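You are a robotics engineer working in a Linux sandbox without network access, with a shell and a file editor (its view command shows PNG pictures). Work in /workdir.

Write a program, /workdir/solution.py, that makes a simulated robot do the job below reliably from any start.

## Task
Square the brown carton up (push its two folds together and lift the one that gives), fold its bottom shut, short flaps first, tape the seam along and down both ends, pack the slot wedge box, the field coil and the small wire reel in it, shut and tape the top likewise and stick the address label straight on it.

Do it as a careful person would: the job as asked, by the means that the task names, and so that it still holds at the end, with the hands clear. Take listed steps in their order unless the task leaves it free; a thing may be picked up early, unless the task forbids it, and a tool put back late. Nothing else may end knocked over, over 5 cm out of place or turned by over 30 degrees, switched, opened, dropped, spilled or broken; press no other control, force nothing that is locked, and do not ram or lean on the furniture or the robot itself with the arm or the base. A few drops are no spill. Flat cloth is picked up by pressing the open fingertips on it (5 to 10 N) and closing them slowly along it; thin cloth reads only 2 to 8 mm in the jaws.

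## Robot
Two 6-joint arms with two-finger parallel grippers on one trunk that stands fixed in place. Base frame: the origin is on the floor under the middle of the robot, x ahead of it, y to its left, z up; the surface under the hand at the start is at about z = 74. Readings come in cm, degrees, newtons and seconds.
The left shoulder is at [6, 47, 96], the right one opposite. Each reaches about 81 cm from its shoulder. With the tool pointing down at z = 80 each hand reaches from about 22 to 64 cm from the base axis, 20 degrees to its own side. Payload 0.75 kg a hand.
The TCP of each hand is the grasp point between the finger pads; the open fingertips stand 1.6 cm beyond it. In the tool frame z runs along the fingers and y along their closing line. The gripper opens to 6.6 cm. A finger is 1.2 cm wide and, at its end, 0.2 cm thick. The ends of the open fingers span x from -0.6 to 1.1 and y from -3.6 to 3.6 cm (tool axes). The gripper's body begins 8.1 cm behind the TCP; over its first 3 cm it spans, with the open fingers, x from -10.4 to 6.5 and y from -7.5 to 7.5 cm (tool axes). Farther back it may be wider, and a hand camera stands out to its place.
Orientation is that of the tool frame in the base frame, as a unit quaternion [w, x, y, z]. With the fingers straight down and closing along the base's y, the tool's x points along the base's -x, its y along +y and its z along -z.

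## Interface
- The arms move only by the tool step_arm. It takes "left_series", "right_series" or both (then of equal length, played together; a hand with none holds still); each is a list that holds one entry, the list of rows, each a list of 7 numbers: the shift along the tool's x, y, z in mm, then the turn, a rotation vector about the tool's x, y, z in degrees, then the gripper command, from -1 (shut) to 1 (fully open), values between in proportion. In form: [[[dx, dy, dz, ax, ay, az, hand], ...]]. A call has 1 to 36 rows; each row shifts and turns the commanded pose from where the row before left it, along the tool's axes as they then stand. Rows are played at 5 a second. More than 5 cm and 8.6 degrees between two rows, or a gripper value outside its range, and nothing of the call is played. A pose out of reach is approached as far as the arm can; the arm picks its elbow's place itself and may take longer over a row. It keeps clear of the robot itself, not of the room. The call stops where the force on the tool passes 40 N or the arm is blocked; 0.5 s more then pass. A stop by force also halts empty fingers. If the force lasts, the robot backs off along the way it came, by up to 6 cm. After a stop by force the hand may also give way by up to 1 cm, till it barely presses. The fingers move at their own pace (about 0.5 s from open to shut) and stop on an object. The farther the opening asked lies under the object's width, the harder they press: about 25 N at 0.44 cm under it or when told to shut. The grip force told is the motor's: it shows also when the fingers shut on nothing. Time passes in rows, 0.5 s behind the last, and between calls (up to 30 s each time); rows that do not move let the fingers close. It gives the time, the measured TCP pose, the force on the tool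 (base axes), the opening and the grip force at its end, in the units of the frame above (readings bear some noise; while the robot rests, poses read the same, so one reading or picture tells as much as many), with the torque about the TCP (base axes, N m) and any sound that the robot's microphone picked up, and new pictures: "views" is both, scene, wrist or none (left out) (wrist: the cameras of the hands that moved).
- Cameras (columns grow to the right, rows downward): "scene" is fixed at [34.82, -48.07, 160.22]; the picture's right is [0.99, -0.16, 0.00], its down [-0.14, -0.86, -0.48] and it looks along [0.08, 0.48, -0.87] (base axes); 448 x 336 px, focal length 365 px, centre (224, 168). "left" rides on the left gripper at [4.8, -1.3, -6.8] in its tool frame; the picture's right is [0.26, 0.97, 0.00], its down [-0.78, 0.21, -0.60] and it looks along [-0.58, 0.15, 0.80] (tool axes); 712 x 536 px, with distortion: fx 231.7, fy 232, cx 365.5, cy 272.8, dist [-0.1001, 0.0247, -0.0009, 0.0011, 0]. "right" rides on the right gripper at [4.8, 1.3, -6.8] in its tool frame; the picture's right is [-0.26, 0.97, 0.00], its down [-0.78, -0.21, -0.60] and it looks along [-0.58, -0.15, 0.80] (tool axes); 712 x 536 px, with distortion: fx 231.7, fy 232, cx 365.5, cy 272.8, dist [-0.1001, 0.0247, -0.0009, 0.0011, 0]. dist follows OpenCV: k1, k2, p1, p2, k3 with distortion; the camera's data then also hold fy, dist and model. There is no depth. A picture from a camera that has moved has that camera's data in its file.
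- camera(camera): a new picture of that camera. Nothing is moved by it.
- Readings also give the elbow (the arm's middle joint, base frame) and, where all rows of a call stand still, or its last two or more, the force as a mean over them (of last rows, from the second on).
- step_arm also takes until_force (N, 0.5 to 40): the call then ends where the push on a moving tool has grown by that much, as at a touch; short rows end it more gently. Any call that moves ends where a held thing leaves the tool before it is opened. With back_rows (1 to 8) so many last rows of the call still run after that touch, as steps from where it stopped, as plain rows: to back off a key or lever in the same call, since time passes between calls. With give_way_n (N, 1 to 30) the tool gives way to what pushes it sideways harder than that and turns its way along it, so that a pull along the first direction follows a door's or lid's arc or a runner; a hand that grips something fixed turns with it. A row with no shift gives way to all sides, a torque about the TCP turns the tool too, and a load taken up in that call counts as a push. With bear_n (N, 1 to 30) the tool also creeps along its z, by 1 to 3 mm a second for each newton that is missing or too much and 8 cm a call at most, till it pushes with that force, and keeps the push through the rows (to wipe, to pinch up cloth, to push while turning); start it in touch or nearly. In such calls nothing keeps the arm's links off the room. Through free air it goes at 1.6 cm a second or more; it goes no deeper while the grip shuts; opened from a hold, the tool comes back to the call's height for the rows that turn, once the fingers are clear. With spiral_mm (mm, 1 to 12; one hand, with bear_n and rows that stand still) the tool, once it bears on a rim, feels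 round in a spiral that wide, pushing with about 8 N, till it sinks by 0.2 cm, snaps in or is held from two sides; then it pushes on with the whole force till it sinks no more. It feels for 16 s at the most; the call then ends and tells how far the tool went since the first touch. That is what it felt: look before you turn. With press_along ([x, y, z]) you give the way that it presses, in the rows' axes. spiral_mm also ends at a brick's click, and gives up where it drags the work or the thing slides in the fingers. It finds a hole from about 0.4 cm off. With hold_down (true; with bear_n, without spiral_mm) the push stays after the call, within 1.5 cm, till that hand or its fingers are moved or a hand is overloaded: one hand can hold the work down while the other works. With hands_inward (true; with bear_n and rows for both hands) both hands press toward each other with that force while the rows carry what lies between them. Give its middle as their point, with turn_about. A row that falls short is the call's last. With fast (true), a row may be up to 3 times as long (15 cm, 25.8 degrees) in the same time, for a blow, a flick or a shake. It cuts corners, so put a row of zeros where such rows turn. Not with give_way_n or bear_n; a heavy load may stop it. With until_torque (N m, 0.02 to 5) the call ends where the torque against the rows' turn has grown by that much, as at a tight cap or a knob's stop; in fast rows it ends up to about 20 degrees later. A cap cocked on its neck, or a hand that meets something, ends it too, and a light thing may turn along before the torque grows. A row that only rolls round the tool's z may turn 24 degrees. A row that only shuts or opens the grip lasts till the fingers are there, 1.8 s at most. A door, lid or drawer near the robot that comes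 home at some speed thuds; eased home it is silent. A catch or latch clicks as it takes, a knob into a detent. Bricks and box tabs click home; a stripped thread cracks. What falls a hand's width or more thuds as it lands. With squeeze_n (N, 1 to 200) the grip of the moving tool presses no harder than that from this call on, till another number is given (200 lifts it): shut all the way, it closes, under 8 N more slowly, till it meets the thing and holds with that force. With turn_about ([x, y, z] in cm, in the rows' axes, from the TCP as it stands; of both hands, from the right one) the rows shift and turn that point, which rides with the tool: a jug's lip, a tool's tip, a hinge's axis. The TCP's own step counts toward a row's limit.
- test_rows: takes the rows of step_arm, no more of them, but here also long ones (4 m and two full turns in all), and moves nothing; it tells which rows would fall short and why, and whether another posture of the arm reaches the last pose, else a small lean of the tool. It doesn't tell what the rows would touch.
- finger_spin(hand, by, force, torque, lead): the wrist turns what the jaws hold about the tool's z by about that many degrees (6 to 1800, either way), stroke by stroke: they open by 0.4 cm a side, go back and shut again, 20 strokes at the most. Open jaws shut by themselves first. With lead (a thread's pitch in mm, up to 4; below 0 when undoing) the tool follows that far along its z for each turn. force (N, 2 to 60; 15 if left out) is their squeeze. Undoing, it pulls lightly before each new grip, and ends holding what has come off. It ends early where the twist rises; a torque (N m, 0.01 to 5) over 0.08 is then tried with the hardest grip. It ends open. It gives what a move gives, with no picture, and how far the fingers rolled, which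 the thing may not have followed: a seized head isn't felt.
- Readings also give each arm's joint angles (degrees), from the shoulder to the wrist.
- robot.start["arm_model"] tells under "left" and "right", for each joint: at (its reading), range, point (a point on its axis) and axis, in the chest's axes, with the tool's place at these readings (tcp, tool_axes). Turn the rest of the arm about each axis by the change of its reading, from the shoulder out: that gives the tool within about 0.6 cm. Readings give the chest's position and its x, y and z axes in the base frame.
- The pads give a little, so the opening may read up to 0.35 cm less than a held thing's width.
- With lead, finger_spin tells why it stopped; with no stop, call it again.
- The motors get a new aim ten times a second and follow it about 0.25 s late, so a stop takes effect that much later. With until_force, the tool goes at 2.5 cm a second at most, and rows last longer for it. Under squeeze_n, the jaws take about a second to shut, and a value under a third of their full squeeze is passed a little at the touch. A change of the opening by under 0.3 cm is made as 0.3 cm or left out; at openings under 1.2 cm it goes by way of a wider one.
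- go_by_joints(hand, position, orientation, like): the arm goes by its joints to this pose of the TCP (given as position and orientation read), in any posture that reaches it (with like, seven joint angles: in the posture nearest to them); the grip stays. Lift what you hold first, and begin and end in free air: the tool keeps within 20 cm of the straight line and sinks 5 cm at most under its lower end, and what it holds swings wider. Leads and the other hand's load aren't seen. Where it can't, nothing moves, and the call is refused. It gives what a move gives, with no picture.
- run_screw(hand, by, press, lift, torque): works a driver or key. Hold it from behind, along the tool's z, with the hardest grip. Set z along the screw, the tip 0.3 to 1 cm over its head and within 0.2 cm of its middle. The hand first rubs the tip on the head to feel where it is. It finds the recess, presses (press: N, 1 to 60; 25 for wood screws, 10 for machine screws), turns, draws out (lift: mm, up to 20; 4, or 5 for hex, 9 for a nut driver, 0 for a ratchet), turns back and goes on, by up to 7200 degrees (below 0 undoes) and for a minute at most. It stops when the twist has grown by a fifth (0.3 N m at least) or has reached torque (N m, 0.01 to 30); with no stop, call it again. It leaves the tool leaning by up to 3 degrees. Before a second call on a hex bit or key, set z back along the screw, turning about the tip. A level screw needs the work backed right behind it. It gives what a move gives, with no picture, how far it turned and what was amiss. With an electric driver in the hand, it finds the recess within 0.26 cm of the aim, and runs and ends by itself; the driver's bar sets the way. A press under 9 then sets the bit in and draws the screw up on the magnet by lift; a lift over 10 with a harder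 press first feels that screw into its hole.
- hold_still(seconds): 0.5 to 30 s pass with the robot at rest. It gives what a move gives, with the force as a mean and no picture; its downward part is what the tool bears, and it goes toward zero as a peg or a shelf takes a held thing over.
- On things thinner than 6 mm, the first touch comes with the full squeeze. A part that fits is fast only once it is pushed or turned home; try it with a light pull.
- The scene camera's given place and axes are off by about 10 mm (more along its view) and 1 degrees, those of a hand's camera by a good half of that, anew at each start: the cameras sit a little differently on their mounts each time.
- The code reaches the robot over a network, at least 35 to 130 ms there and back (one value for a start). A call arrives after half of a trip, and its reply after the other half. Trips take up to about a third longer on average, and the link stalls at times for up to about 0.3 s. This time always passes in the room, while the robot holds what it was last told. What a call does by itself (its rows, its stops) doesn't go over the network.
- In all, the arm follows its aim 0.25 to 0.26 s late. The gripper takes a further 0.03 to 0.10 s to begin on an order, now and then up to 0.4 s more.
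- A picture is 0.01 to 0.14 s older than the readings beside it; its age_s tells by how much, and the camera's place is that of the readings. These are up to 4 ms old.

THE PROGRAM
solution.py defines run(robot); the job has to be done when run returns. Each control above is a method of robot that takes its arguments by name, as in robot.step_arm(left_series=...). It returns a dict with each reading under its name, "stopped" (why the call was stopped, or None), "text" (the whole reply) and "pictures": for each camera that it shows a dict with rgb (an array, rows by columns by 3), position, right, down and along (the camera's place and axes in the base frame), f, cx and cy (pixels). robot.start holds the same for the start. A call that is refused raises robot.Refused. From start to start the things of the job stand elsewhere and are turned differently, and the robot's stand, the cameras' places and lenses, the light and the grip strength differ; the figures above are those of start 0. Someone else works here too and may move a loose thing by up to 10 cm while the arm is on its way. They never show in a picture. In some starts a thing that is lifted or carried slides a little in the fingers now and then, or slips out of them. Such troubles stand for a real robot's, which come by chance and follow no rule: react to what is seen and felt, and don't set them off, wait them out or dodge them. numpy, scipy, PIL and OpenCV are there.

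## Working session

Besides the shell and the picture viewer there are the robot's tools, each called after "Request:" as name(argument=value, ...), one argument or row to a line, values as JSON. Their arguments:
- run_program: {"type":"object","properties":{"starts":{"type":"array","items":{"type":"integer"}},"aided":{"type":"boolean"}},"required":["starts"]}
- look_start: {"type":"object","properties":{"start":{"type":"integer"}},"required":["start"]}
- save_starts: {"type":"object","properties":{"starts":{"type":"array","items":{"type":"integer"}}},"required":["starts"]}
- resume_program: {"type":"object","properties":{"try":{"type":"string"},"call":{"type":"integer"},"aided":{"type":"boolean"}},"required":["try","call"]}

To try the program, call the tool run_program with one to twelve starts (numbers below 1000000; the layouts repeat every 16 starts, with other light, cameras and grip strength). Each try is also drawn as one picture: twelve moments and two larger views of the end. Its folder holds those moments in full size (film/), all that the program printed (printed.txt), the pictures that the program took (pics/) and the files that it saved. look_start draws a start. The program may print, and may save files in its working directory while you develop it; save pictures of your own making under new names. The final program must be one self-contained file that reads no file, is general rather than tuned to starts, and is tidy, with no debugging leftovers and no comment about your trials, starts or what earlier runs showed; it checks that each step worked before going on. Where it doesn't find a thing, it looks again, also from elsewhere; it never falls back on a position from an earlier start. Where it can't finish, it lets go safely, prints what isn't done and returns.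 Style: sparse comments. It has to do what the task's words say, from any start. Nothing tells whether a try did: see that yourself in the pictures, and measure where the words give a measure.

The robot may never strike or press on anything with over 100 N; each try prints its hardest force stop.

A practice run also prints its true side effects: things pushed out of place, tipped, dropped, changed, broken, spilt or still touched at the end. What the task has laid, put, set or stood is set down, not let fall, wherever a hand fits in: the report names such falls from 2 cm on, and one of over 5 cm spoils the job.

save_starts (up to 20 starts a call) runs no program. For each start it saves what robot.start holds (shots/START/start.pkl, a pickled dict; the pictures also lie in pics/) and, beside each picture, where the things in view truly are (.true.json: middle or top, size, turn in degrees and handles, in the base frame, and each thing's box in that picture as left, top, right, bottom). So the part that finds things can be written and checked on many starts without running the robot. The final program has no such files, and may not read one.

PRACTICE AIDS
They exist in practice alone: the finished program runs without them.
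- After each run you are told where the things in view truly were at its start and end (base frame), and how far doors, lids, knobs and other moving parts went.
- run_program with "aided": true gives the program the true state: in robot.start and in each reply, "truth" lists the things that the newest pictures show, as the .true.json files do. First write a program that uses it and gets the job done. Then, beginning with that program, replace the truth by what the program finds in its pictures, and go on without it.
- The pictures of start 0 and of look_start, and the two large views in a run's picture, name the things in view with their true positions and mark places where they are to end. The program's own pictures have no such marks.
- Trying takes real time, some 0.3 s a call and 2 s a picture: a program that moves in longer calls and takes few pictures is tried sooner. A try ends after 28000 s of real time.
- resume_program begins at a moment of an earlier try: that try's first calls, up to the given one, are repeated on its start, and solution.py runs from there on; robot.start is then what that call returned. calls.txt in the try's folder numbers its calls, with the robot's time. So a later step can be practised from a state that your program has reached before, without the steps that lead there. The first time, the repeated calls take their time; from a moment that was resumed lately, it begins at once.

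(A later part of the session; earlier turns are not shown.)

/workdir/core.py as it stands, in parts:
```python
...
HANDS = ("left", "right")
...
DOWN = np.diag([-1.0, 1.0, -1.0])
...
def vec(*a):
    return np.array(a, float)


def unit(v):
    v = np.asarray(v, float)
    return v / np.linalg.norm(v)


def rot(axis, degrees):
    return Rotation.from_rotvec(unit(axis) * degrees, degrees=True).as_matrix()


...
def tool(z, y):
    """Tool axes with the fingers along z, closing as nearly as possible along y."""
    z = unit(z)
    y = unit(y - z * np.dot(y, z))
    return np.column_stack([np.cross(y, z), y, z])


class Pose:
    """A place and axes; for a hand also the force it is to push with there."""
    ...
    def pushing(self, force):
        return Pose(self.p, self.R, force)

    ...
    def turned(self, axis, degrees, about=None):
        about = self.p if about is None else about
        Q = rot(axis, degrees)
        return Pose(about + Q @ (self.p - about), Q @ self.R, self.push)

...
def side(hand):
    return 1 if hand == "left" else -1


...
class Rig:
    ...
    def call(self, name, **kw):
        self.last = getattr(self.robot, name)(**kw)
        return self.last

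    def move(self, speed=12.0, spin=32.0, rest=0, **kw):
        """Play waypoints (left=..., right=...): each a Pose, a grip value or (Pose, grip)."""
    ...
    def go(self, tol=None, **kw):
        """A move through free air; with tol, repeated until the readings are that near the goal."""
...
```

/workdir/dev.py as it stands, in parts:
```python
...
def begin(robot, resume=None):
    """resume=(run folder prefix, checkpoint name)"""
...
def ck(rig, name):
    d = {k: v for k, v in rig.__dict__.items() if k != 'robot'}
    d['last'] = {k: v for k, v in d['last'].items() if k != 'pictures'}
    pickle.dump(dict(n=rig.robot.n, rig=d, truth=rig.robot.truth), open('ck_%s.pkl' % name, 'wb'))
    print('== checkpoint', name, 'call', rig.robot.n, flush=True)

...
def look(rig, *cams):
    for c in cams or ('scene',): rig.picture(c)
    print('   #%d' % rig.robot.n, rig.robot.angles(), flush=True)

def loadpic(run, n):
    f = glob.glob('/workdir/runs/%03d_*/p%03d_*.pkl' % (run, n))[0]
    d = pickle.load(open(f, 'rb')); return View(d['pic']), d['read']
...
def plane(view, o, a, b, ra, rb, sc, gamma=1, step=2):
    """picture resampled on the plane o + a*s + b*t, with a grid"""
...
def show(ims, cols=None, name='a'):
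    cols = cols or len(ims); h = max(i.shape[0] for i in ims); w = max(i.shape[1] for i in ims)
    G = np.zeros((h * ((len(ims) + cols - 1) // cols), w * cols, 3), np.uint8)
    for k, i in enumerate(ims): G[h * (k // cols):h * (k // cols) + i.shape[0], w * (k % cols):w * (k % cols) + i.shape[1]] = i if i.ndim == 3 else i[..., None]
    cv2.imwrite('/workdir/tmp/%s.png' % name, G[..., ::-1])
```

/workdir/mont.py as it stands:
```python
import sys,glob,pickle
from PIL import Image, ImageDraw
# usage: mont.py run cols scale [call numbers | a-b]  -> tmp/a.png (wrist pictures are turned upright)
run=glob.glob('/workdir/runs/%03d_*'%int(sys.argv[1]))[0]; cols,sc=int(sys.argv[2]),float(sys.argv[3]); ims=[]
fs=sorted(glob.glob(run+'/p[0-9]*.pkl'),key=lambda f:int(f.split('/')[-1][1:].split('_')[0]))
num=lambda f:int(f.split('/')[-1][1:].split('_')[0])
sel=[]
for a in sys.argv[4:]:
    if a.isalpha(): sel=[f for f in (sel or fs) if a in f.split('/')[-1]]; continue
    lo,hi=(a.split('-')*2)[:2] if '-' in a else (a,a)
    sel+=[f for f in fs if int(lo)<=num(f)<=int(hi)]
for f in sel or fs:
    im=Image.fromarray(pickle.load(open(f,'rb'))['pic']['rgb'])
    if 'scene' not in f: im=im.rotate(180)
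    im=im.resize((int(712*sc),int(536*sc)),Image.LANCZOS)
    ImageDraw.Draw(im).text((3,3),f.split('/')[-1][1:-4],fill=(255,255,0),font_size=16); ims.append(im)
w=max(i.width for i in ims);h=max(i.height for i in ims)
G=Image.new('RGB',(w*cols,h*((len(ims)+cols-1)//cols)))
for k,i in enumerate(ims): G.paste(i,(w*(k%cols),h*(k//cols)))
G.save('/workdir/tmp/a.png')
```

Request:
resume_program(
  try="015_start8",
  call=9,
  aided=true,
)

```text
start 8: the program ran to its end; ended at 34 s after 22 calls; force stops 0; side effects: none; picture: runs/016_start8/film.png
truly, at the start (base frame, cm): brown carton middle [46.4, 6.7, 74.2], turned -86.0 degrees; slot wedge box middle [42.7, 32.4, 76.1], turned -86.0 degrees; brown carton inside top [42.0, 6.4, 81.8], turned -86.0 degrees; field coil middle [51.3, 37.8, 76.2], turned -86.0 degrees; small wire reel middle [52.0, 28.0, 76.5], turned -86.0 degrees; address label middle [35.3, -33.2, 81.5], turned -82.0 degrees; packing board middle [47.5, 32.7, 74.3], turned -86.0 degrees; brown carton back bottom flap middle [38.6, -8.8, 75.1], turned to 0.0 degrees (shut 90.0, open 0.0); brown carton back wall middle [47.5, -8.2, 75.1], turned to 178.0 degrees (shut 90.0, open 0.0); brown carton front bottom flap middle [37.6, 6.1, 74.2], turned to 0.0 degrees (shut 90.0, open 0.0); brown carton left bottom flap middle [37.8, 9.2, 74.8], turned to 0.0 degrees (shut 90.0, open 0.0); brown carton left wall middle [46.2, 9.8, 74.8], turned to 2.0 degrees (shut 90.0, open 0.0); label feeder middle [38.6, -32.7, 77.7], turned -82.0 degrees; brown carton back top flap middle [56.4, -7.6, 75.1], turned to 0.0 degrees (shut 90.0, open 0.0); brown carton left top flap middle [54.7, 10.4, 74.8], turned to 0.0 degrees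 (shut 90.0, open 0.0); brown carton front top flap middle [55.3, 7.4, 74.2], turned to 0.0 degrees (shut 90.0, open 0.0)
truly, at the end (base frame, cm): brown carton middle [35.6, 7.5, 74.2], turned -89.0 degrees; slot wedge box middle [42.7, 32.4, 76.1], turned -86.0 degrees; brown carton inside top [31.2, 7.4, 81.8], turned -89.0 degrees; field coil middle [51.3, 37.8, 76.2], turned -86.0 degrees; small wire reel middle [52.0, 28.0, 76.5], turned -86.0 degrees; address label middle [35.3, -33.2, 81.5], turned -82.0 degrees; brown carton left wall middle [35.6, 12.0, 79.0], turned to 36.5 degrees (shut 90.0, open 0.0); brown carton back wall middle [35.8, -4.6, 83.5], turned to 143.5 degrees (shut 90.0, open 0.0); brown carton left bottom flap middle [27.1, 11.9, 79.0], turned to 0.0 degrees (shut 90.0, open 0.0); brown carton right wall middle [35.8, -9.2, 78.7], turned to 36.5 degrees (shut 90.0, open 0.0); brown carton left top flap middle [44.1, 12.2, 79.0], turned to 0.0 degrees (shut 90.0, open 0.0); brown carton back bottom flap middle [26.9, -4.7, 83.5], turned to 0.0 degrees (shut 90.0, open 0.0); brown carton back top flap middle [44.7, -4.5, 83.5], turned to 0.0 degrees (shut 90.0, open 0.0); brown carton right bottom flap middle [27.4, -9.3, 78.7], turned to 0.1 degrees (shut 90.0, open 0.0); brown carton front bottom flap middle [26.8, 7.4, 74.2], turned to 0.2 degrees (shut 90.0, open 0.0); brown carton front top flap middle [44.5, 7.6, 74.2], turned to 0.2 degrees (shut 90.0, open 0.0)
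truly, parts that move: brown carton back bottom flap turns from 90 (shut) to 0 (open) degrees: 0 at the start, 0 to 0 on the way, 0 at the end; brown carton back wall turns from 90 (shut) to 0 (open) degrees: 178 at the start, 84.5 to 178 on the way, 143.5 at the end; brown carton front bottom flap turns from 90 (shut) to 0 (open) degrees: 0 at the start, 0 to 0.2 on the way, 0.2 at the end; brown carton left bottom flap turns from 90 (shut) to 0 (open) degrees: 0 at the start, 0 to 0 on the way, 0 at the end; brown carton left wall turns from 90 (shut) to 0 (open) degrees: 2 at the start, 2 to 95.5 on the way, 36.5 at the end; brown carton back top flap turns from 90 (shut) to 0 (open) degrees: 0 at the start, 0 to 0 on the way, 0 at the end; brown carton left top flap turns from 90 (shut) to 0 (open) degrees: 0 at the start, 0 to 0 on the way, 0 at the end; brown carton front top flap turns from 90 (shut) to 0 (open) degrees: 0 at the start, 0 to 0.2 on the way, 0.2 at the end
#10 mv t=15.1 | L[36.0 19.4 75.8] F[-9 22 17] w0.0 | R[35.1 -18.5 78.7] F[-1 -12 -9] w0.0
   #11 baw=167.8 lew=12.2 | carton [35.6 7.6 74.2] yaw -91 tilt 0
#12 mv t=16.1 | L[36.1 19.4 75.8] F[-8 19 21] w0.0 | R[35.4 -18.2 80.1] F[-0 -11 -9] w0.0
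   #13 baw=162.1 lew=17.9 | carton [35.7 7.5 74.2] yaw -90 tilt 0
#14 mv t=17.6 | L[36.1 19.4 75.8] F[-6 12 17] w0.0 | R[35.8 -16.5 83.9] F[0 -10 -5] w0.0
   #15 baw=146.2 lew=33.8 | carton [35.9 7.4 74.2] yaw -89 tilt 0
#16 mv t=19.0 | L[36.5 20.1 75.5] F[6 4 10] w0.0 | R[35.9 -13.7 87.1] F[-4 -9 -0] w0.0
   #17 baw=129.9 lew=50.1 | carton [36.0 7.5 74.2] yaw -89 tilt 0
#18 mv t=20.8 | L[36.3 20.1 75.5] F[2 4 12] w0.0 | R[36.1 -8.9 90.0] F[-7 -13 6] w0.0
   #19 baw=108 lew=72 | carton [35.9 7.5 74.2] yaw -88 tilt 0
#20 mv t=22.2 | L[36.3 20.1 75.5] F[3 5 12] w0.0 | R[35.7 -5.0 90.6] F[-7 -12 2] w0.0
   #21 baw=91.6 lew=88.4 | carton [35.8 7.4 74.3] yaw -88 tilt 1
#22 mv t=23.3 | L[36.3 20.1 75.5] F[2 4 10] w0.0 | R[35.9 -3.5 90.6] F[-10 -18 2] w0.0
   #23 baw=84.5 lew=95.5 | carton [36.0 7.1 74.3] yaw -88 tilt 1
== checkpoint a call 23
#24 mv t=25.3 | R[35.2 -6.9 90.0] F[11 13 -1] w0.0
   #25 baw=99.4 lew=80.6 | carton [35.7 7.4 74.2] yaw -89 tilt 0
#26 mv t=27.9 | R[35.1 -12.7 90.3] F[10 10 -2] w0.0
   #27 baw=143.5 lew=36.5 | carton [35.6 7.5 74.2] yaw -89 tilt 0
#28 hold_still t=33.5
   #31 baw=143.5 lew=36.5 riw=36.5 | carton [35.6 7.5 74.2] yaw -89 tilt 0
```

```bash
cd /workdir && cat > exp.py <<'EOF'
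from dev import *
def tipat(p,R,off=(0,0,1.6)): return Pose(p-R@vec(*off),R)
def flat(spy):
    t=spy.truth['brown carton']; c=vec(*t['centre']); c[2]=74; return Pose(c,rot(Z,t['yaw']))
def run(robot):
    g,spy=begin(robot,('016','a'))
    B=flat(spy); u=B.R[:,0]; v=B.R[:,1]
    l,r=g.aim['left'],g.aim['right']
    look(g,'left','right')
    g.move(right=r-1.0*Z,speed=4); look(g)
    g.move(left=[l.pushing(0*Z)+.6*Z,l.pushing(0*Z)-3*u+6*Z,l.pushing(0*Z)-5*u+16*Z],speed=8); look(g)
    def arc(a): return 14.8*(np.cos(np.radians(a))*u+np.sin(np.radians(a))*Z)
    for a in (102,112,122,132):
        g.move(right=(r+arc(a)-arc(92)-1.3*Z).turned(v,(a-92)*.2),speed=4); look(g)
    ck(g,'a')
    r=g.aim['right']
    g.move(right=r+u*4+1.5*Z,speed=3); look(g)
    g.move(right=r+u*8+3*Z,speed=3); look(g)
    g.move(right=r+u*16+6*Z,speed=5); look(g)
    g.call('hold_still',seconds=3); look(g,'scene')
EOF
python3 dry.py 8
```

```text
dry ok: calls 45 rows 56resume at call 23
```

Request:
resume_program(
  try="016_start8",
  call=23,
  aided=true,
)

```text
start 8: the program ran to its end; ended at 44 s after 22 calls; force stops 0; side effects: none; picture: runs/017_start8/film.png
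truly, at the start (base frame, cm): brown carton middle [46.4, 6.7, 74.2], turned -86.0 degrees; slot wedge box middle [42.7, 32.4, 76.1], turned -86.0 degrees; brown carton inside top [42.0, 6.4, 81.8], turned -86.0 degrees; field coil middle [51.3, 37.8, 76.2], turned -86.0 degrees; small wire reel middle [52.0, 28.0, 76.5], turned -86.0 degrees; address label middle [35.3, -33.2, 81.5], turned -82.0 degrees; packing board middle [47.5, 32.7, 74.3], turned -86.0 degrees; brown carton back bottom flap middle [38.6, -8.8, 75.1], turned to 0.0 degrees (shut 90.0, open 0.0); brown carton back wall middle [47.5, -8.2, 75.1], turned to 178.0 degrees (shut 90.0, open 0.0); brown carton front bottom flap middle [37.6, 6.1, 74.2], turned to 0.0 degrees (shut 90.0, open 0.0); brown carton left bottom flap middle [37.8, 9.2, 74.8], turned to 0.0 degrees (shut 90.0, open 0.0); brown carton left wall middle [46.2, 9.8, 74.8], turned to 2.0 degrees (shut 90.0, open 0.0); label feeder middle [38.6, -32.7, 77.7], turned -82.0 degrees; brown carton back top flap middle [56.4, -7.6, 75.1], turned to 0.0 degrees (shut 90.0, open 0.0); brown carton left top flap middle [54.7, 10.4, 74.8], turned to 0.0 degrees (shut 90.0, open 0.0); brown carton front top flap middle [55.3, 7.4, 74.2], turned to 0.0 degrees (shut 90.0, open 0.0)
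truly, at the end (base frame, cm): brown carton middle [35.3, 11.8, 74.2], turned -91.0 degrees; slot wedge box middle [42.7, 32.4, 76.1], turned -86.0 degrees; brown carton inside top [30.9, 11.9, 81.8], turned -91.0 degrees; field coil middle [51.3, 37.8, 76.2], turned -86.0 degrees; small wire reel middle [52.0, 28.0, 76.5], turned -86.0 degrees; address label middle [35.3, -33.2, 81.5], turned -82.0 degrees; brown carton left wall middle [35.5, 19.6, 81.4], turned to 67.6 degrees (shut 90.0, open 0.0); brown carton right wall middle [35.1, -1.7, 81.2], turned to 67.6 degrees (shut 90.0, open 0.0); brown carton left bottom flap middle [27.0, 19.8, 81.4], turned to 0.0 degrees (shut 90.0, open 0.0); brown carton left top flap middle [44.0, 19.4, 81.4], turned to 0.0 degrees (shut 90.0, open 0.0); brown carton right top flap middle [43.5, -1.9, 81.2], turned to -0.0 degrees (shut 90.0, open 0.0); brown carton right bottom flap middle [26.6, -1.6, 81.2], turned to 0.1 degrees (shut 90.0, open 0.0); brown carton back wall middle [35.2, 6.1, 88.4], turned to 112.4 degrees (shut 90.0, open 0.0); brown carton back top flap middle [44.1, 5.9, 88.4], turned to 0.0 degrees (shut 90.0, open 0.0); brown carton back bottom flap middle [26.3, 6.3, 88.4], turned to 0.0 degrees (shut 90.0, open 0.0); brown carton front bottom flap middle [26.4, 12.0, 74.2], turned to 0.8 degrees (shut 90.0, open 0.0)
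truly, parts that move: brown carton back bottom flap turns from 90 (shut) to 0 (open) degrees: 0 at the start, 0 to 0 on the way, 0 at the end; brown carton back wall turns from 90 (shut) to 0 (open) degrees: 178 at the start, 52.5 to 178 on the way, 112.4 at the end; brown carton front bottom flap turns from 90 (shut) to 0 (open) degrees: 0 at the start, 0 to 0.8 on the way, 0.8 at the end; brown carton left bottom flap turns from 90 (shut) to 0 (open) degrees: 0 at the start, 0 to 0 on the way, 0 at the end; brown carton left wall turns from 90 (shut) to 0 (open) degrees: 2 at the start, 2 to 127.5 on the way, 67.6 at the end; brown carton back top flap turns from 90 (shut) to 0 (open) degrees: 0 at the start, 0 to 0 on the way, 0 at the end; brown carton left top flap turns from 90 (shut) to 0 (open) degrees: 0 at the start, 0 to 0 on the way, 0 at the end; brown carton front top flap turns from 90 (shut) to 0 (open) degrees: 0 at the start, 0 to 0.3 on the way, 0.3 at the end
   #25 baw=84.4 lew=95.6 riw=95.6 | carton [36.0 7.1 74.3] yaw -87 tilt 1
#26 mv t=24.4 | R[36.1 -3.3 90.5] F[2 -3 19] w0.0
   #27 baw=82.4 lew=97.7 riw=97.7 | carton [36.1 6.8 74.3] yaw -87 tilt 1
#28 mv t=27.6 | L[35.6 24.0 91.7] F[0 -1 -7] w0.0
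   #29 baw=99.7 lew=80.3 riw=80.3 | carton [35.6 11.7 74.2] yaw -89 tilt 0
#30 mv t=29.0 | R[35.3 -0.3 88.9] F[-8 -13 1] w0.0
   #31 baw=88.4 lew=91.6 riw=91.6 | carton [35.6 11.7 74.2] yaw -89 tilt 0
#32 mv t=30.4 | R[35.3 2.2 88.2] F[-9 -15 0] w0.0
   #33 baw=78.1 lew=101.9 riw=101.9 | carton [35.5 11.6 74.2] yaw -90 tilt 0
#34 mv t=31.8 | R[35.3 4.4 87.1] F[-9 -16 1] w0.0
   #35 baw=66 lew=114 riw=114 | carton [35.4 11.6 74.2] yaw -90 tilt 0
#36 mv t=33.2 | R[35.3 6.5 85.6] F[-9 -16 3] w0.0
   #37 baw=52.5 lew=127.5 riw=127.5 | carton [35.4 11.6 74.3] yaw -90 tilt 1
== checkpoint a call 37
#38 mv t=35.4 | R[35.0 2.4 86.4] F[11 18 -3] w0.0
   #39 baw=75.3 lew=104.7 riw=104.7 | carton [35.3 11.7 74.2] yaw -91 tilt 0
#40 mv t=37.6 | R[35.2 -1.5 88.0] F[11 16 -3] w0.0
   #41 baw=93.5 lew=86.5 riw=86.5 | carton [35.3 11.8 74.2] yaw -91 tilt 0
#42 mv t=40.0 | R[35.7 -9.4 91.2] F[10 11 -3] w0.0
   #43 baw=112.4 lew=67.6 riw=67.6 | carton [35.3 11.8 74.2] yaw -91 tilt 0
#44 hold_still t=43.6
   #45 baw=112.4 lew=67.6 riw=67.6 | carton [35.3 11.8 74.2] yaw -91 tilt 0
```

```bash
cd /workdir && python3 mont.py 17 3 0.62 24 25 29 37 43 && echo ok
```

```text
ok
```

View /workdir/tmp/a.png

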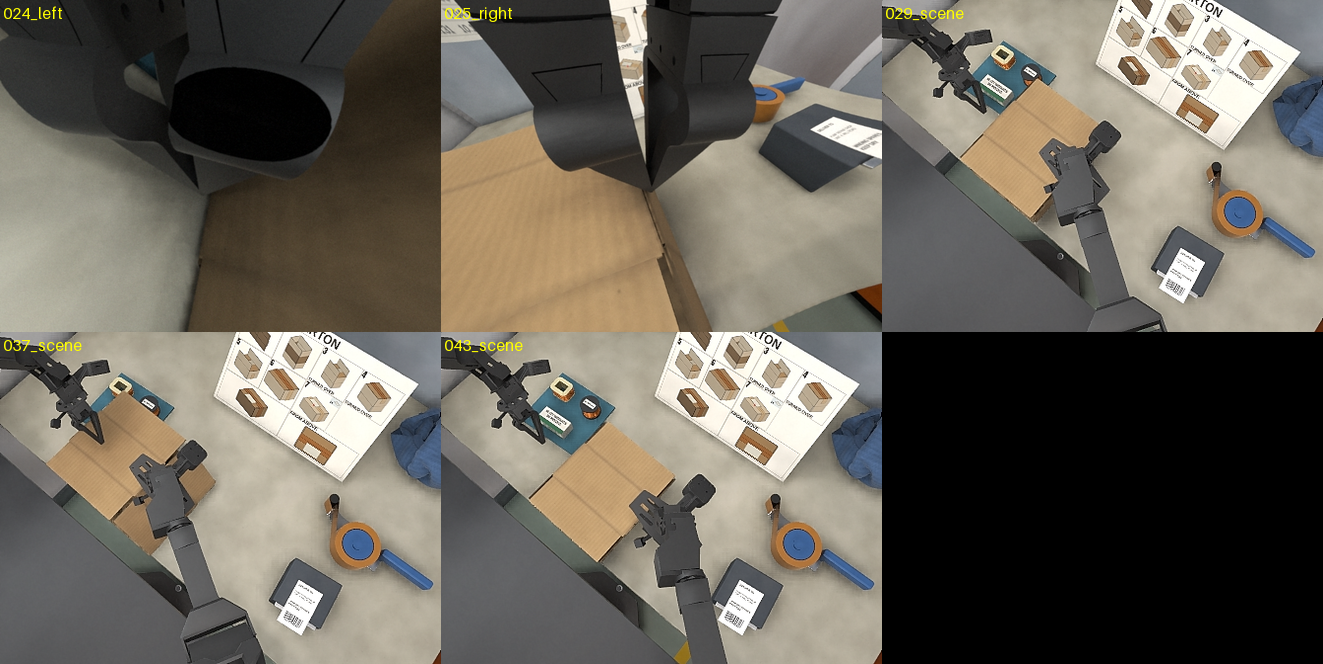

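```bash
cd /workdir
ls runs/008*/p*.pkl runs/003*/p*.pkl 2>/dev/null | xargs -n1 basename | tr '\n' ' '; python3 mont.py 8 3 0.62 17-60 && echo ok
```

```text
p005_left.pkl p007_left.pkl p009_left.pkl p013_left.pkl p019_right.pkl p023_right.pkl p027_right.pkl ok
```

View /workdir/tmp/a.png

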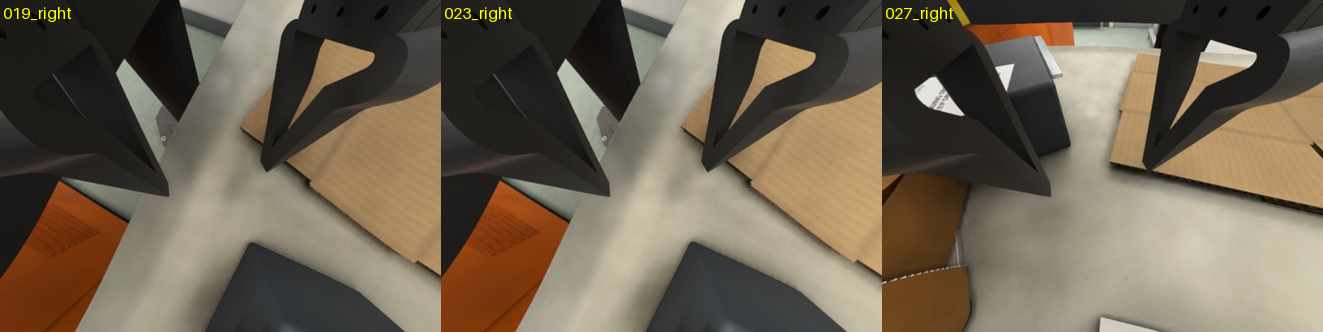

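```bash
cd /workdir && cat > exp.py <<'EOF'
from dev import *
def cam_at(hand,target,dist,direction,up):
    """tool pose so that target is seen below the fingers"""
    pass
def run(robot):
    g,spy=begin(robot)
    t=spy.truth['blue tape gun'] if 'blue tape gun' in spy.truth else None
    g.go(right=Pose([45,-35,98],DOWN),speed=18); look(g,'right','scene'); print(spy.truth['blue tape gun'])
    c=vec(*spy.truth['blue tape gun']['centre'])
    g.go(right=Pose(c+vec(-9,3,11),rot(Y,10)@DOWN)); look(g,'right')
    g.go(right=Pose(c+vec(-5,10,7),rot(Y,15)@DOWN)); look(g,'right')
    g.go(right=Pose(c+vec(-13,12,3),rot(Y,-10)@DOWN)); look(g,'right')
    g.go(right=Pose(c+vec(-13,12,16),rot(Y,-10)@DOWN))
    g.go(right=Pose(vec(26,-33,90),DOWN)); look(g,'right')
    g.go(right=Pose(c+vec(-4,-8,16),DOWN)); look(g,'right')
    ck(g,'a')
EOF
python3 dry.py 0
```

```text
Traceback (most recent call last):
  File "/workdir/dry.py", line 56, in <module>
    with contextlib.redirect_stdout(io.StringIO() if len(sys.argv)<3 else sys.stdout): exp.run(m)
                                                                                       ~~~~~~~^^^
  File "/workdir/exp.py", line 8, in run
    g.go(right=Pose([45,-35,98],DOWN),speed=18); look(g,'right','scene'); print(spy.truth['blue tape gun'])
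                                                                                ~~~~~~~~~^^^^^^^^^^^^^^^^^
KeyError: 'blue tape gun'
```

Request:
run_program(
  starts=[8],
  aided=true,
)

```text
start 8: the program ran to its end; ended at 14 s after 14 calls; force stops 0; side effects: none; picture: runs/018_start8/film.png
truly, at the start (base frame, cm): brown carton middle [46.4, 6.7, 74.2], turned -86.0 degrees; slot wedge box middle [42.7, 32.4, 76.1], turned -86.0 degrees; brown carton inside top [42.0, 6.4, 81.8], turned -86.0 degrees; field coil middle [51.3, 37.8, 76.2], turned -86.0 degrees; small wire reel middle [52.0, 28.0, 76.5], turned -86.0 degrees; address label middle [35.3, -33.2, 81.5], turned -82.0 degrees; packing board middle [47.5, 32.7, 74.3], turned -86.0 degrees; brown carton back bottom flap middle [38.6, -8.8, 75.1], turned to 0.0 degrees (shut 90.0, open 0.0); brown carton back wall middle [47.5, -8.2, 75.1], turned to 178.0 degrees (shut 90.0, open 0.0); brown carton front bottom flap middle [37.6, 6.1, 74.2], turned to 0.0 degrees (shut 90.0, open 0.0); brown carton left bottom flap middle [37.8, 9.2, 74.8], turned to 0.0 degrees (shut 90.0, open 0.0); brown carton left wall middle [46.2, 9.8, 74.8], turned to 2.0 degrees (shut 90.0, open 0.0); label feeder middle [38.6, -32.7, 77.7], turned -82.0 degrees; brown carton back top flap middle [56.4, -7.6, 75.1], turned to 0.0 degrees (shut 90.0, open 0.0); brown carton left top flap middle [54.7, 10.4, 74.8], turned to 0.0 degrees (shut 90.0, open 0.0); brown carton front top flap middle [55.3, 7.4, 74.2], turned to 0.0 degrees (shut 90.0, open 0.0)
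truly, at the end (base frame, cm): brown carton middle [46.4, 6.7, 74.2], turned -86.0 degrees; slot wedge box middle [42.7, 32.4, 76.1], turned -86.0 degrees; brown carton inside top [42.0, 6.4, 81.8], turned -86.0 degrees; field coil middle [51.3, 37.8, 76.2], turned -86.0 degrees; small wire reel middle [52.0, 28.0, 76.5], turned -86.0 degrees; address label middle [35.0, -33.2, 81.5], turned -81.0 degrees; blue tape gun middle [56.9, -39.2, 76.9], turned 92.0 degrees; packing board middle [47.5, 32.7, 74.3], turned -86.0 degrees; label feeder middle [38.2, -32.6, 77.7], turned -81.0 degrees; brown carton left wall middle [46.2, 9.8, 74.8], turned to 2.0 degrees (shut 90.0, open 0.0); brown carton left bottom flap middle [37.8, 9.2, 74.8], turned to 0.0 degrees (shut 90.0, open 0.0); brown carton left top flap middle [54.7, 10.4, 74.8], turned to 0.0 degrees (shut 90.0, open 0.0); brown carton front bottom flap middle [37.6, 6.1, 74.2], turned to 0.0 degrees (shut 90.0, open 0.0); brown carton front top flap middle [55.3, 7.4, 74.2], turned to 0.0 degrees (shut 90.0, open 0.0); brown carton right top flap middle [56.2, -10.6, 74.4], turned to -0.0 degrees (shut 90.0, open 0.0); blue work t-shirt middle [91.8, -39.1, 78.6], its own corners (two of the hem, then the upper outer ends) [[101.7, -43.4, 74.2], [98.5, -41.6, 74.1], [101.5, -35.2, 77.0], [101.5, -36.6, 74.4]], the middle of its top edge [86.0, -36.9, 81.8], 12% lying open
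truly, parts that move: brown carton back bottom flap turns from 90 (shut) to 0 (open) degrees: 0 at the start, 0 to 0 on the way, 0 at the end; brown carton back wall turns from 90 (shut) to 0 (open) degrees: 178 at the start, 178 to 178 on the way, 178 at the end; brown carton front bottom flap turns from 90 (shut) to 0 (open) degrees: 0 at the start, 0 to 0 on the way, 0 at the end; brown carton left bottom flap turns from 90 (shut) to 0 (open) degrees: 0 at the start, 0 to 0 on the way, 0 at the end; brown carton left wall turns from 90 (shut) to 0 (open) degrees: 2 at the start, 2 to 2 on the way, 2 at the end; brown carton back top flap turns from 90 (shut) to 0 (open) degrees: 0 at the start, 0 to 0 on the way, 0 at the end; brown carton left top flap turns from 90 (shut) to 0 (open) degrees: 0 at the start, 0 to 0 on the way, 0 at the end; brown carton front top flap turns from 90 (shut) to 0 (open) degrees: 0 at the start, 0 to 0 on the way, 0 at the end
#1 mv t=2.2 | R[45.1 -35.2 98.0] F[-6 -2 -3] w6.6
   #3 baw=178 lew=2 riw=2 | carton [46.4 6.7 74.2] yaw -86 tilt 0 pe gun [56.9 -39.2 76.9] yaw 92 tilt 0
{'name': 'blue tape gun', 'centre': [56.9, -39.2, 76.9], 'size': [30.7, 12.5, 5.8], 'yaw': 92.0, 'tilt': 0, 'foot_top_z': [74.0, 79.8], 'handles': [[58.9, -48.5, 76.9]]}
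#4 mv t=3.9 | R[47.6 -36.0 87.8] F[-12 -3 0] w6.6
   #5 baw=178 lew=2 riw=2 | carton [46.4 6.7 74.2] yaw -86 tilt 0 pe gun [56.9 -39.2 76.9] yaw 92 tilt 0
#6 mv t=5.3 | R[51.9 -29.2 83.9] F[-17 -7 1] w6.6
   #7 baw=178 lew=2 riw=2 | carton [46.4 6.7 74.2] yaw -86 tilt 0 pe gun [56.9 -39.2 76.9] yaw 92 tilt 0
#8 mv t=6.7 | R[45.6 -28.0 80.8] F[22 5 -2] w6.6
   #9 baw=178 lew=2 riw=2 | carton [46.4 6.7 74.2] yaw -86 tilt 0 pe gun [56.9 -39.2 76.9] yaw 92 tilt 0
#10 mv t=8.5 | R[43.0 -26.6 91.9] F[1 -1 -8] w6.6
#11 mv t=10.7 | R[26.0 -32.7 90.4] F[8 5 -2] w6.6
   #12 baw=178 lew=2 | carton [46.4 6.7 74.2] yaw -86 tilt 0 pe gun [56.9 -39.2 76.9] yaw 92 tilt 0
#13 mv t=13.9 | R[52.6 -47.4 92.6] F[-14 0 -3] w6.6
   #14 lew=2 | carton [46.4 6.7 74.2] yaw -86 tilt 0 pe gun [56.9 -39.2 76.9] yaw 92 tilt 0
== checkpoint a call 14
```

```bash
cd /workdir && python3 mont.py 18 3 0.9 right && echo ok
```

```text
ok
```

View /workdir/tmp/a.png

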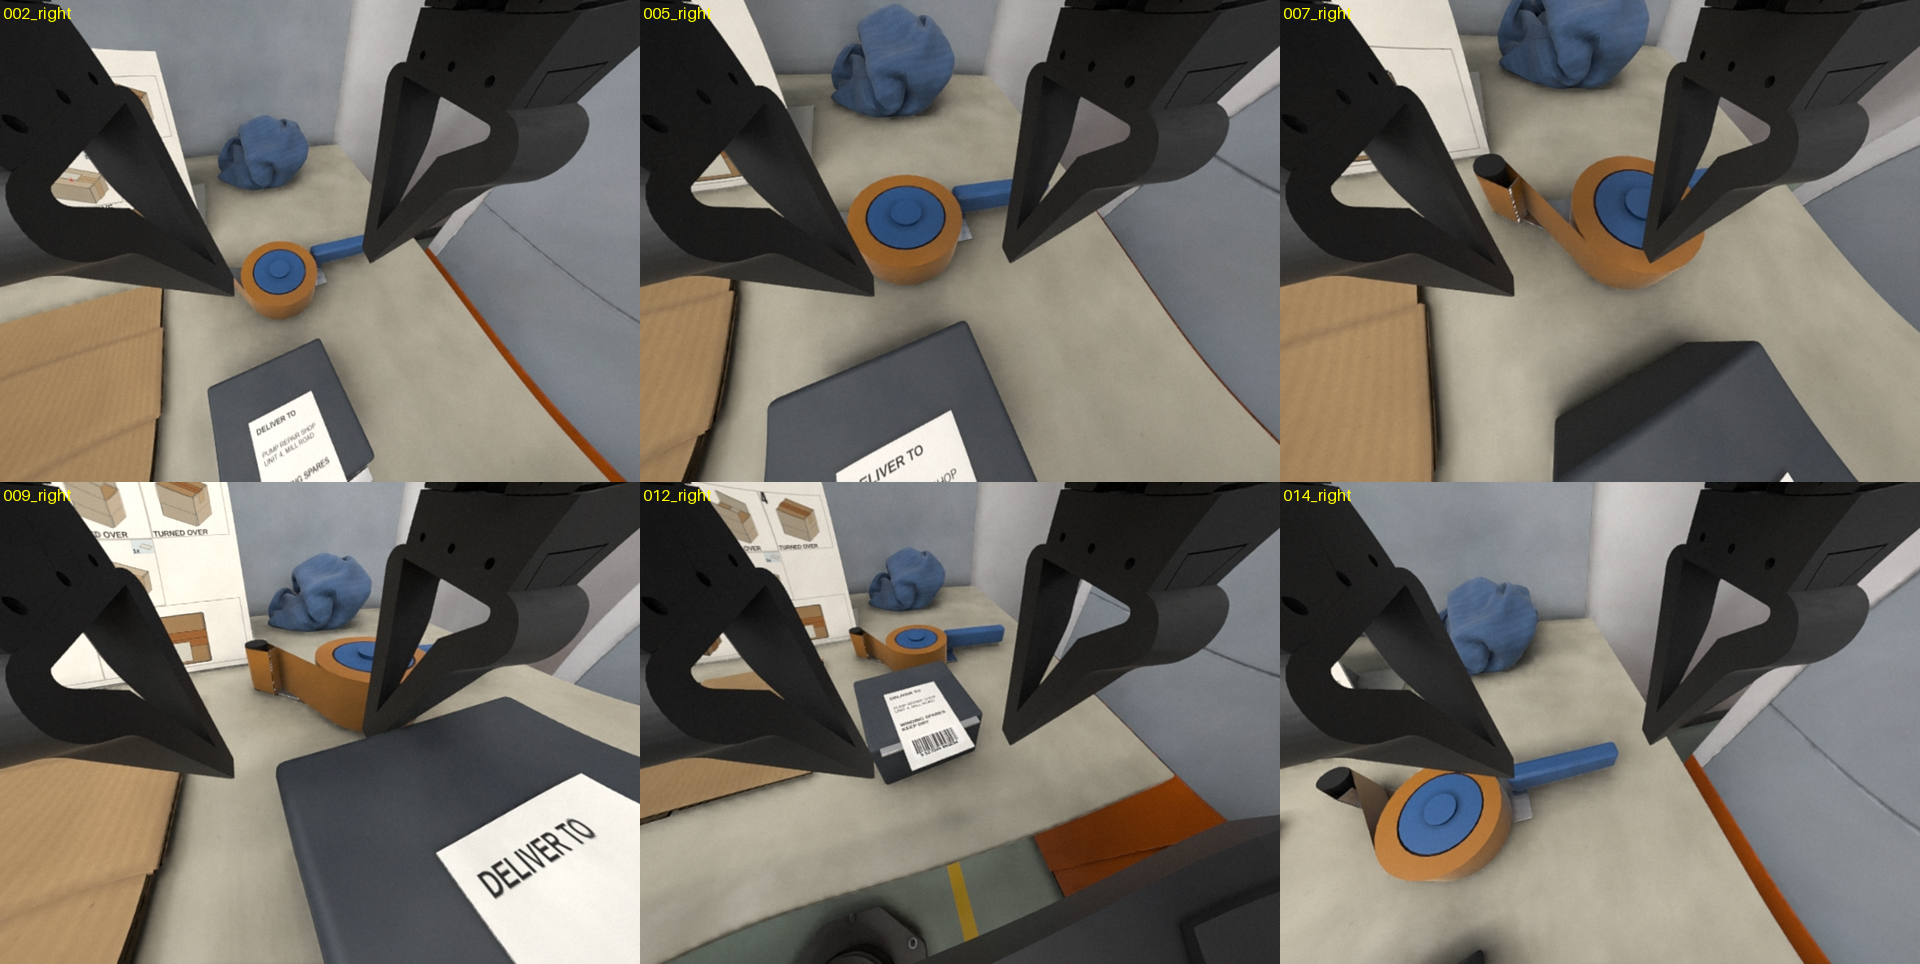

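```bash
cd /workdir && python3 - <<'EOF'
from dev import *
ims=[]
def crop(n,x0,y0,w,h,s):
    v,_=loadpic(18,n); im=v.rgb[::-1,::-1][y0:y0+h,x0:x0+w]; im=(255*(im/255.)**.7).astype(np.uint8); return cv2.resize(im,None,fx=s,fy=s,interpolation=cv2.INTER_CUBIC)
ims.append(crop(7,200,150,160,150,4)); ims.append(crop(9,250,150,160,150,4)); ims.append(crop(14,25,295,160,150,4))
for n in (5,7,14):
    v,_=loadpic(18,n); G=Pose([56.9,-39.2,79.4],rot(Z,92))
    ims.append(plane(v,G.p,-G.R[:,0],G.R[:,1],(-18,17),(-10,12),18,.7))
show(ims,3)
EOF
```

```text
(no output)
```

View /workdir/tmp/a.png

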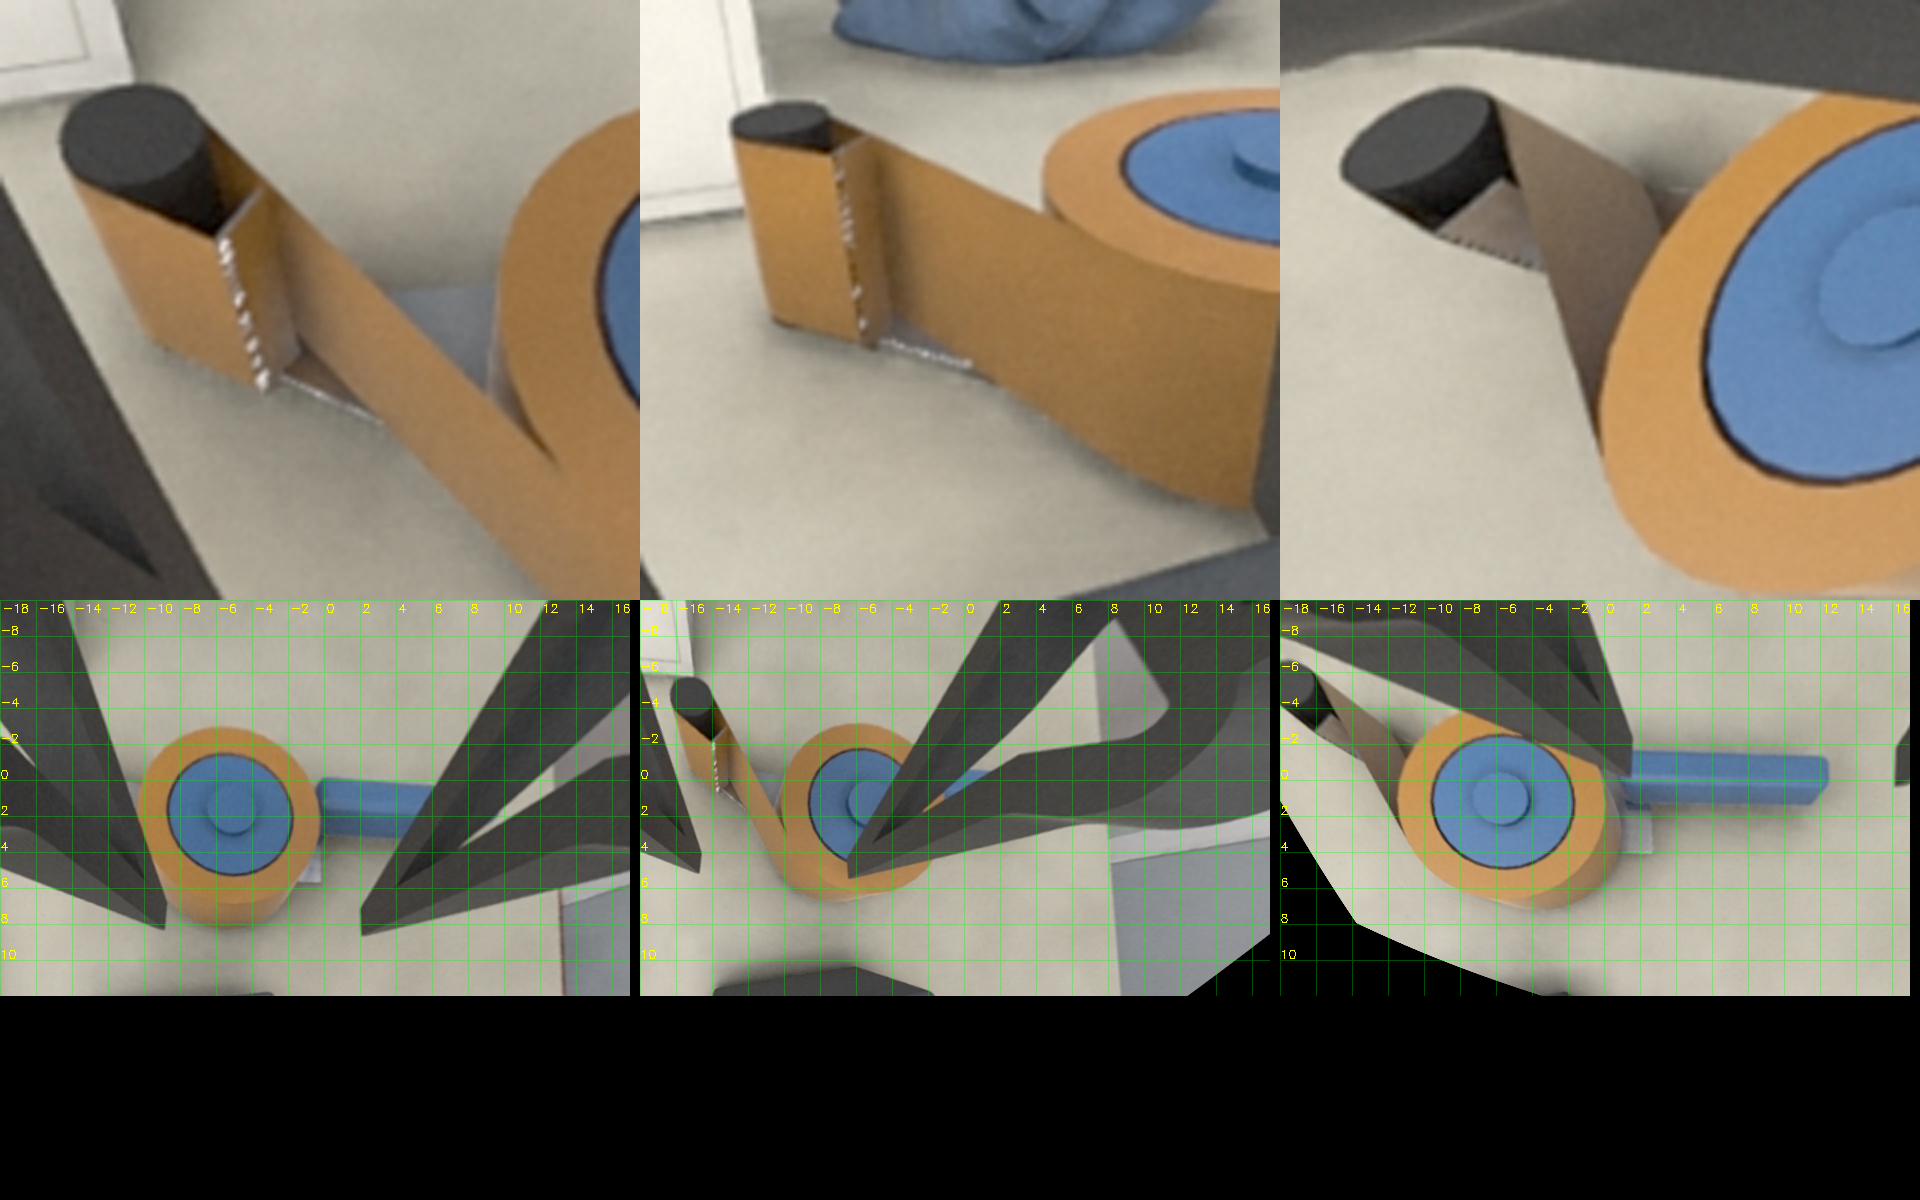

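```bash
cd /workdir
cat > exp.py <<'EOF'
from dev import *
def tipat(p,R,off=(0,0,1.6)): return Pose(p-R@vec(*off),R)
def flat(spy):
    t=spy.truth['brown carton']; c=vec(*t['centre']); c[2]=74; return Pose(c,rot(Z,t['yaw']))
def run(robot):
    g,spy=begin(robot,('017','a'))
    B=flat(spy); u=B.R[:,0]; v=B.R[:,1]
    l,r=g.aim['left'],g.aim['right']
    def arc(a): return 14.8*(np.cos(np.radians(a))*u+np.sin(np.radians(a))*Z)
    g.move(left=l+8*Z-3*u)
    for a in (140,148,153):
        g.move(right=(r+arc(a)-arc(130)).turned(v,(a-130)*.3),speed=4); look(g)
    g.move(right=[r+arc(a)-arc(130)+.5*Z for a in (135,120,105,90,75)]+[r+arc(75)-arc(130)+4*Z+4*u],speed=6); look(g)
    ck(g,'a')
    B=flat(spy)+7.4*Z; u=B.R[:,0]; v=B.R[:,1]
    def hands(B,roll,out,F=0):
        P=[]
        for s in (-1,1):
            R=rot(X,-45+0)@rot(Y,s*30)@tool(-s*X,-Y)
            R=tool(R[:,2],R[:,1]); 
            if (R[2,0]>0): R=R@rot(Z,180)
            Q=B@Pose((0,0,0),rot(X,roll))
            P.append((Q@tipat(vec(s*(10.7+out),0,0),R)).pushing(-s*F*B.R[:,0]))
        return P
    def pair(*a): l,r=hands(*a); return l,r
    print([ (P.p,P.R) for P in hands(B,0,0)])
EOF
python3 dry.py 8 v | tail
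```

```text
   #44 baw=52.5 lew=127.5 riw=127.5 | carton [35.4 11.6 74.3] yaw -90 tilt 1
#45 mv t=33.2 | R[34.9 -10.8 92.2] F[-9 -16 3] w0.0 
   #46 baw=52.5 lew=127.5 riw=127.5 | carton [35.4 11.6 74.3] yaw -90 tilt 1
== checkpoint a call 46
[(array([34.8, 23.7, 80.8]), array([[-0.6,  0.7,  0.4],
       [-0.5,  0. , -0.9],
       [-0.6, -0.7,  0.4]])), (array([34.8, -0.5, 80.8]), array([[-0.6, -0.7,  0.4],
       [ 0.5, -0. ,  0.9],
       [-0.6,  0.7,  0.4]]))]
dry ok: calls 46 rows 39resume at call 37
```

```bash
cd /workdir && cat > lib.py <<'EOF'
from dev import *
def tipat(p,R,off=(0,0,1.6)): return Pose(p-R@vec(*off),R)
def flat(spy):
    t=spy.truth['brown carton']; c=vec(*t['centre']); c[2]=74; return Pose(c,rot(Z,t['yaw']))
def pointing(z,cam):
    z=unit(z); return tool(z,np.cross(z,cam))
def clamp(c,yaw,lean,out,F=0,incl=30):
    """c middle between the fingertips; long axis e = y turned by yaw; lean<0: hands toward the robot"""
    Q=rot(Z,yaw)@rot(Y,lean); e=Q[:,1]; d=-Q[:,2]; a=np.radians(incl)
    return {h:tipat(c+side(h)*(10.8+out)*e,pointing(-side(h)*e*np.cos(a)+d*np.sin(a),d)).pushing(-side(h)*F*e) for h in HANDS}
def both(*steps): return {h:[s[h] for s in steps] for h in HANDS}
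EOF
cat > exp.py <<'EOF'
from lib import *
def run(robot):
    g,spy=begin(robot,('017','a'))
    B=flat(spy); u=B.R[:,0]; v=B.R[:,1]
    l,r=g.aim['left'],g.aim['right']
    def arc(a): return 14.8*(np.cos(np.radians(a))*u+np.sin(np.radians(a))*Z)
    g.move(left=l+8*Z-3*u)
    for a in (140,148,153):
        g.move(right=(r+arc(a)-arc(130)).turned(v,(a-130)*.3),speed=4); look(g)
    g.move(right=[r+arc(a)-arc(130)+.5*Z for a in (135,120,105,90,75)]+[r+arc(75)-arc(130)+4*Z+4*u],speed=6); look(g)
    ck(g,'a')
    c=flat(spy).p+8.5*Z-X
    g.go(**{h:(p,1.) for h,p in clamp(c+12*Z,0,-45,5).items()})
    g.go(**both(clamp(c,0,-45,4),clamp(c,0,-45,1.5))); look(g)
    g.move(**both(clamp(c,0,-45,0),clamp(c,0,-45,0,6)),speed=3); look(g)
    c2=vec(38,0,74+12.5+1+4)
    g.move(**both(clamp(c+4*Z,0,-45,0,6),clamp(c2,0,-45,0,6)),speed=6); look(g)
    g.move(**both(*[clamp(c2,0,a,0,6) for a in (-30,-15,0,15,30,45)]),speed=6); look(g)
    g.move(**both(clamp(c2-4*Z,0,45,0,6)),speed=4); look(g)
    g.move(**both(clamp(c2-4*Z,0,45,0,0),clamp(c2-4*Z,0,45,4)),speed=4); look(g)
    g.go(**both(clamp(c2+8*Z,0,0,8))); look(g,'scene','left','right')
    ck(g,'b')
EOF
python3 dry.py 8
```

```text
resume at call 37
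Traceback (most recent call last):
  File "/workdir/dry.py", line 56, in <module>
    with contextlib.redirect_stdout(io.StringIO() if len(sys.argv)<3 else sys.stdout): exp.run(m)
                                                                                       ~~~~~~~^^^
  File "/workdir/exp.py", line 13, in run
    g.go(**{h:(p,1.) for h,p in clamp(c+12*Z,0,-45,5).items()})
    ~~~~^^^^^^^^^^^^^^^^^^^^^^^^^^^^^^^^^^^^^^^^^^^^^^^^^^^^^^^
  File "/workdir/core.py", line 262, in go
    done = self.move(**kw)
  File "/workdir/core.py", line 213, in move
    rows = {h: self.compensate(h, steps[h] + [now[h]] * rest) for h in ways}
               ~~~~~~~~~~~~~~~^^^^^^^^^^^^^^^^^^^^^^^^^^^^^^^
  File "/workdir/core.py", line 228, in compensate
    raise Failed(f"the {hand} hand cannot reach {np.round(pose.p)}")
core.Failed: the left hand cannot reach [34. 29. 95.]
```

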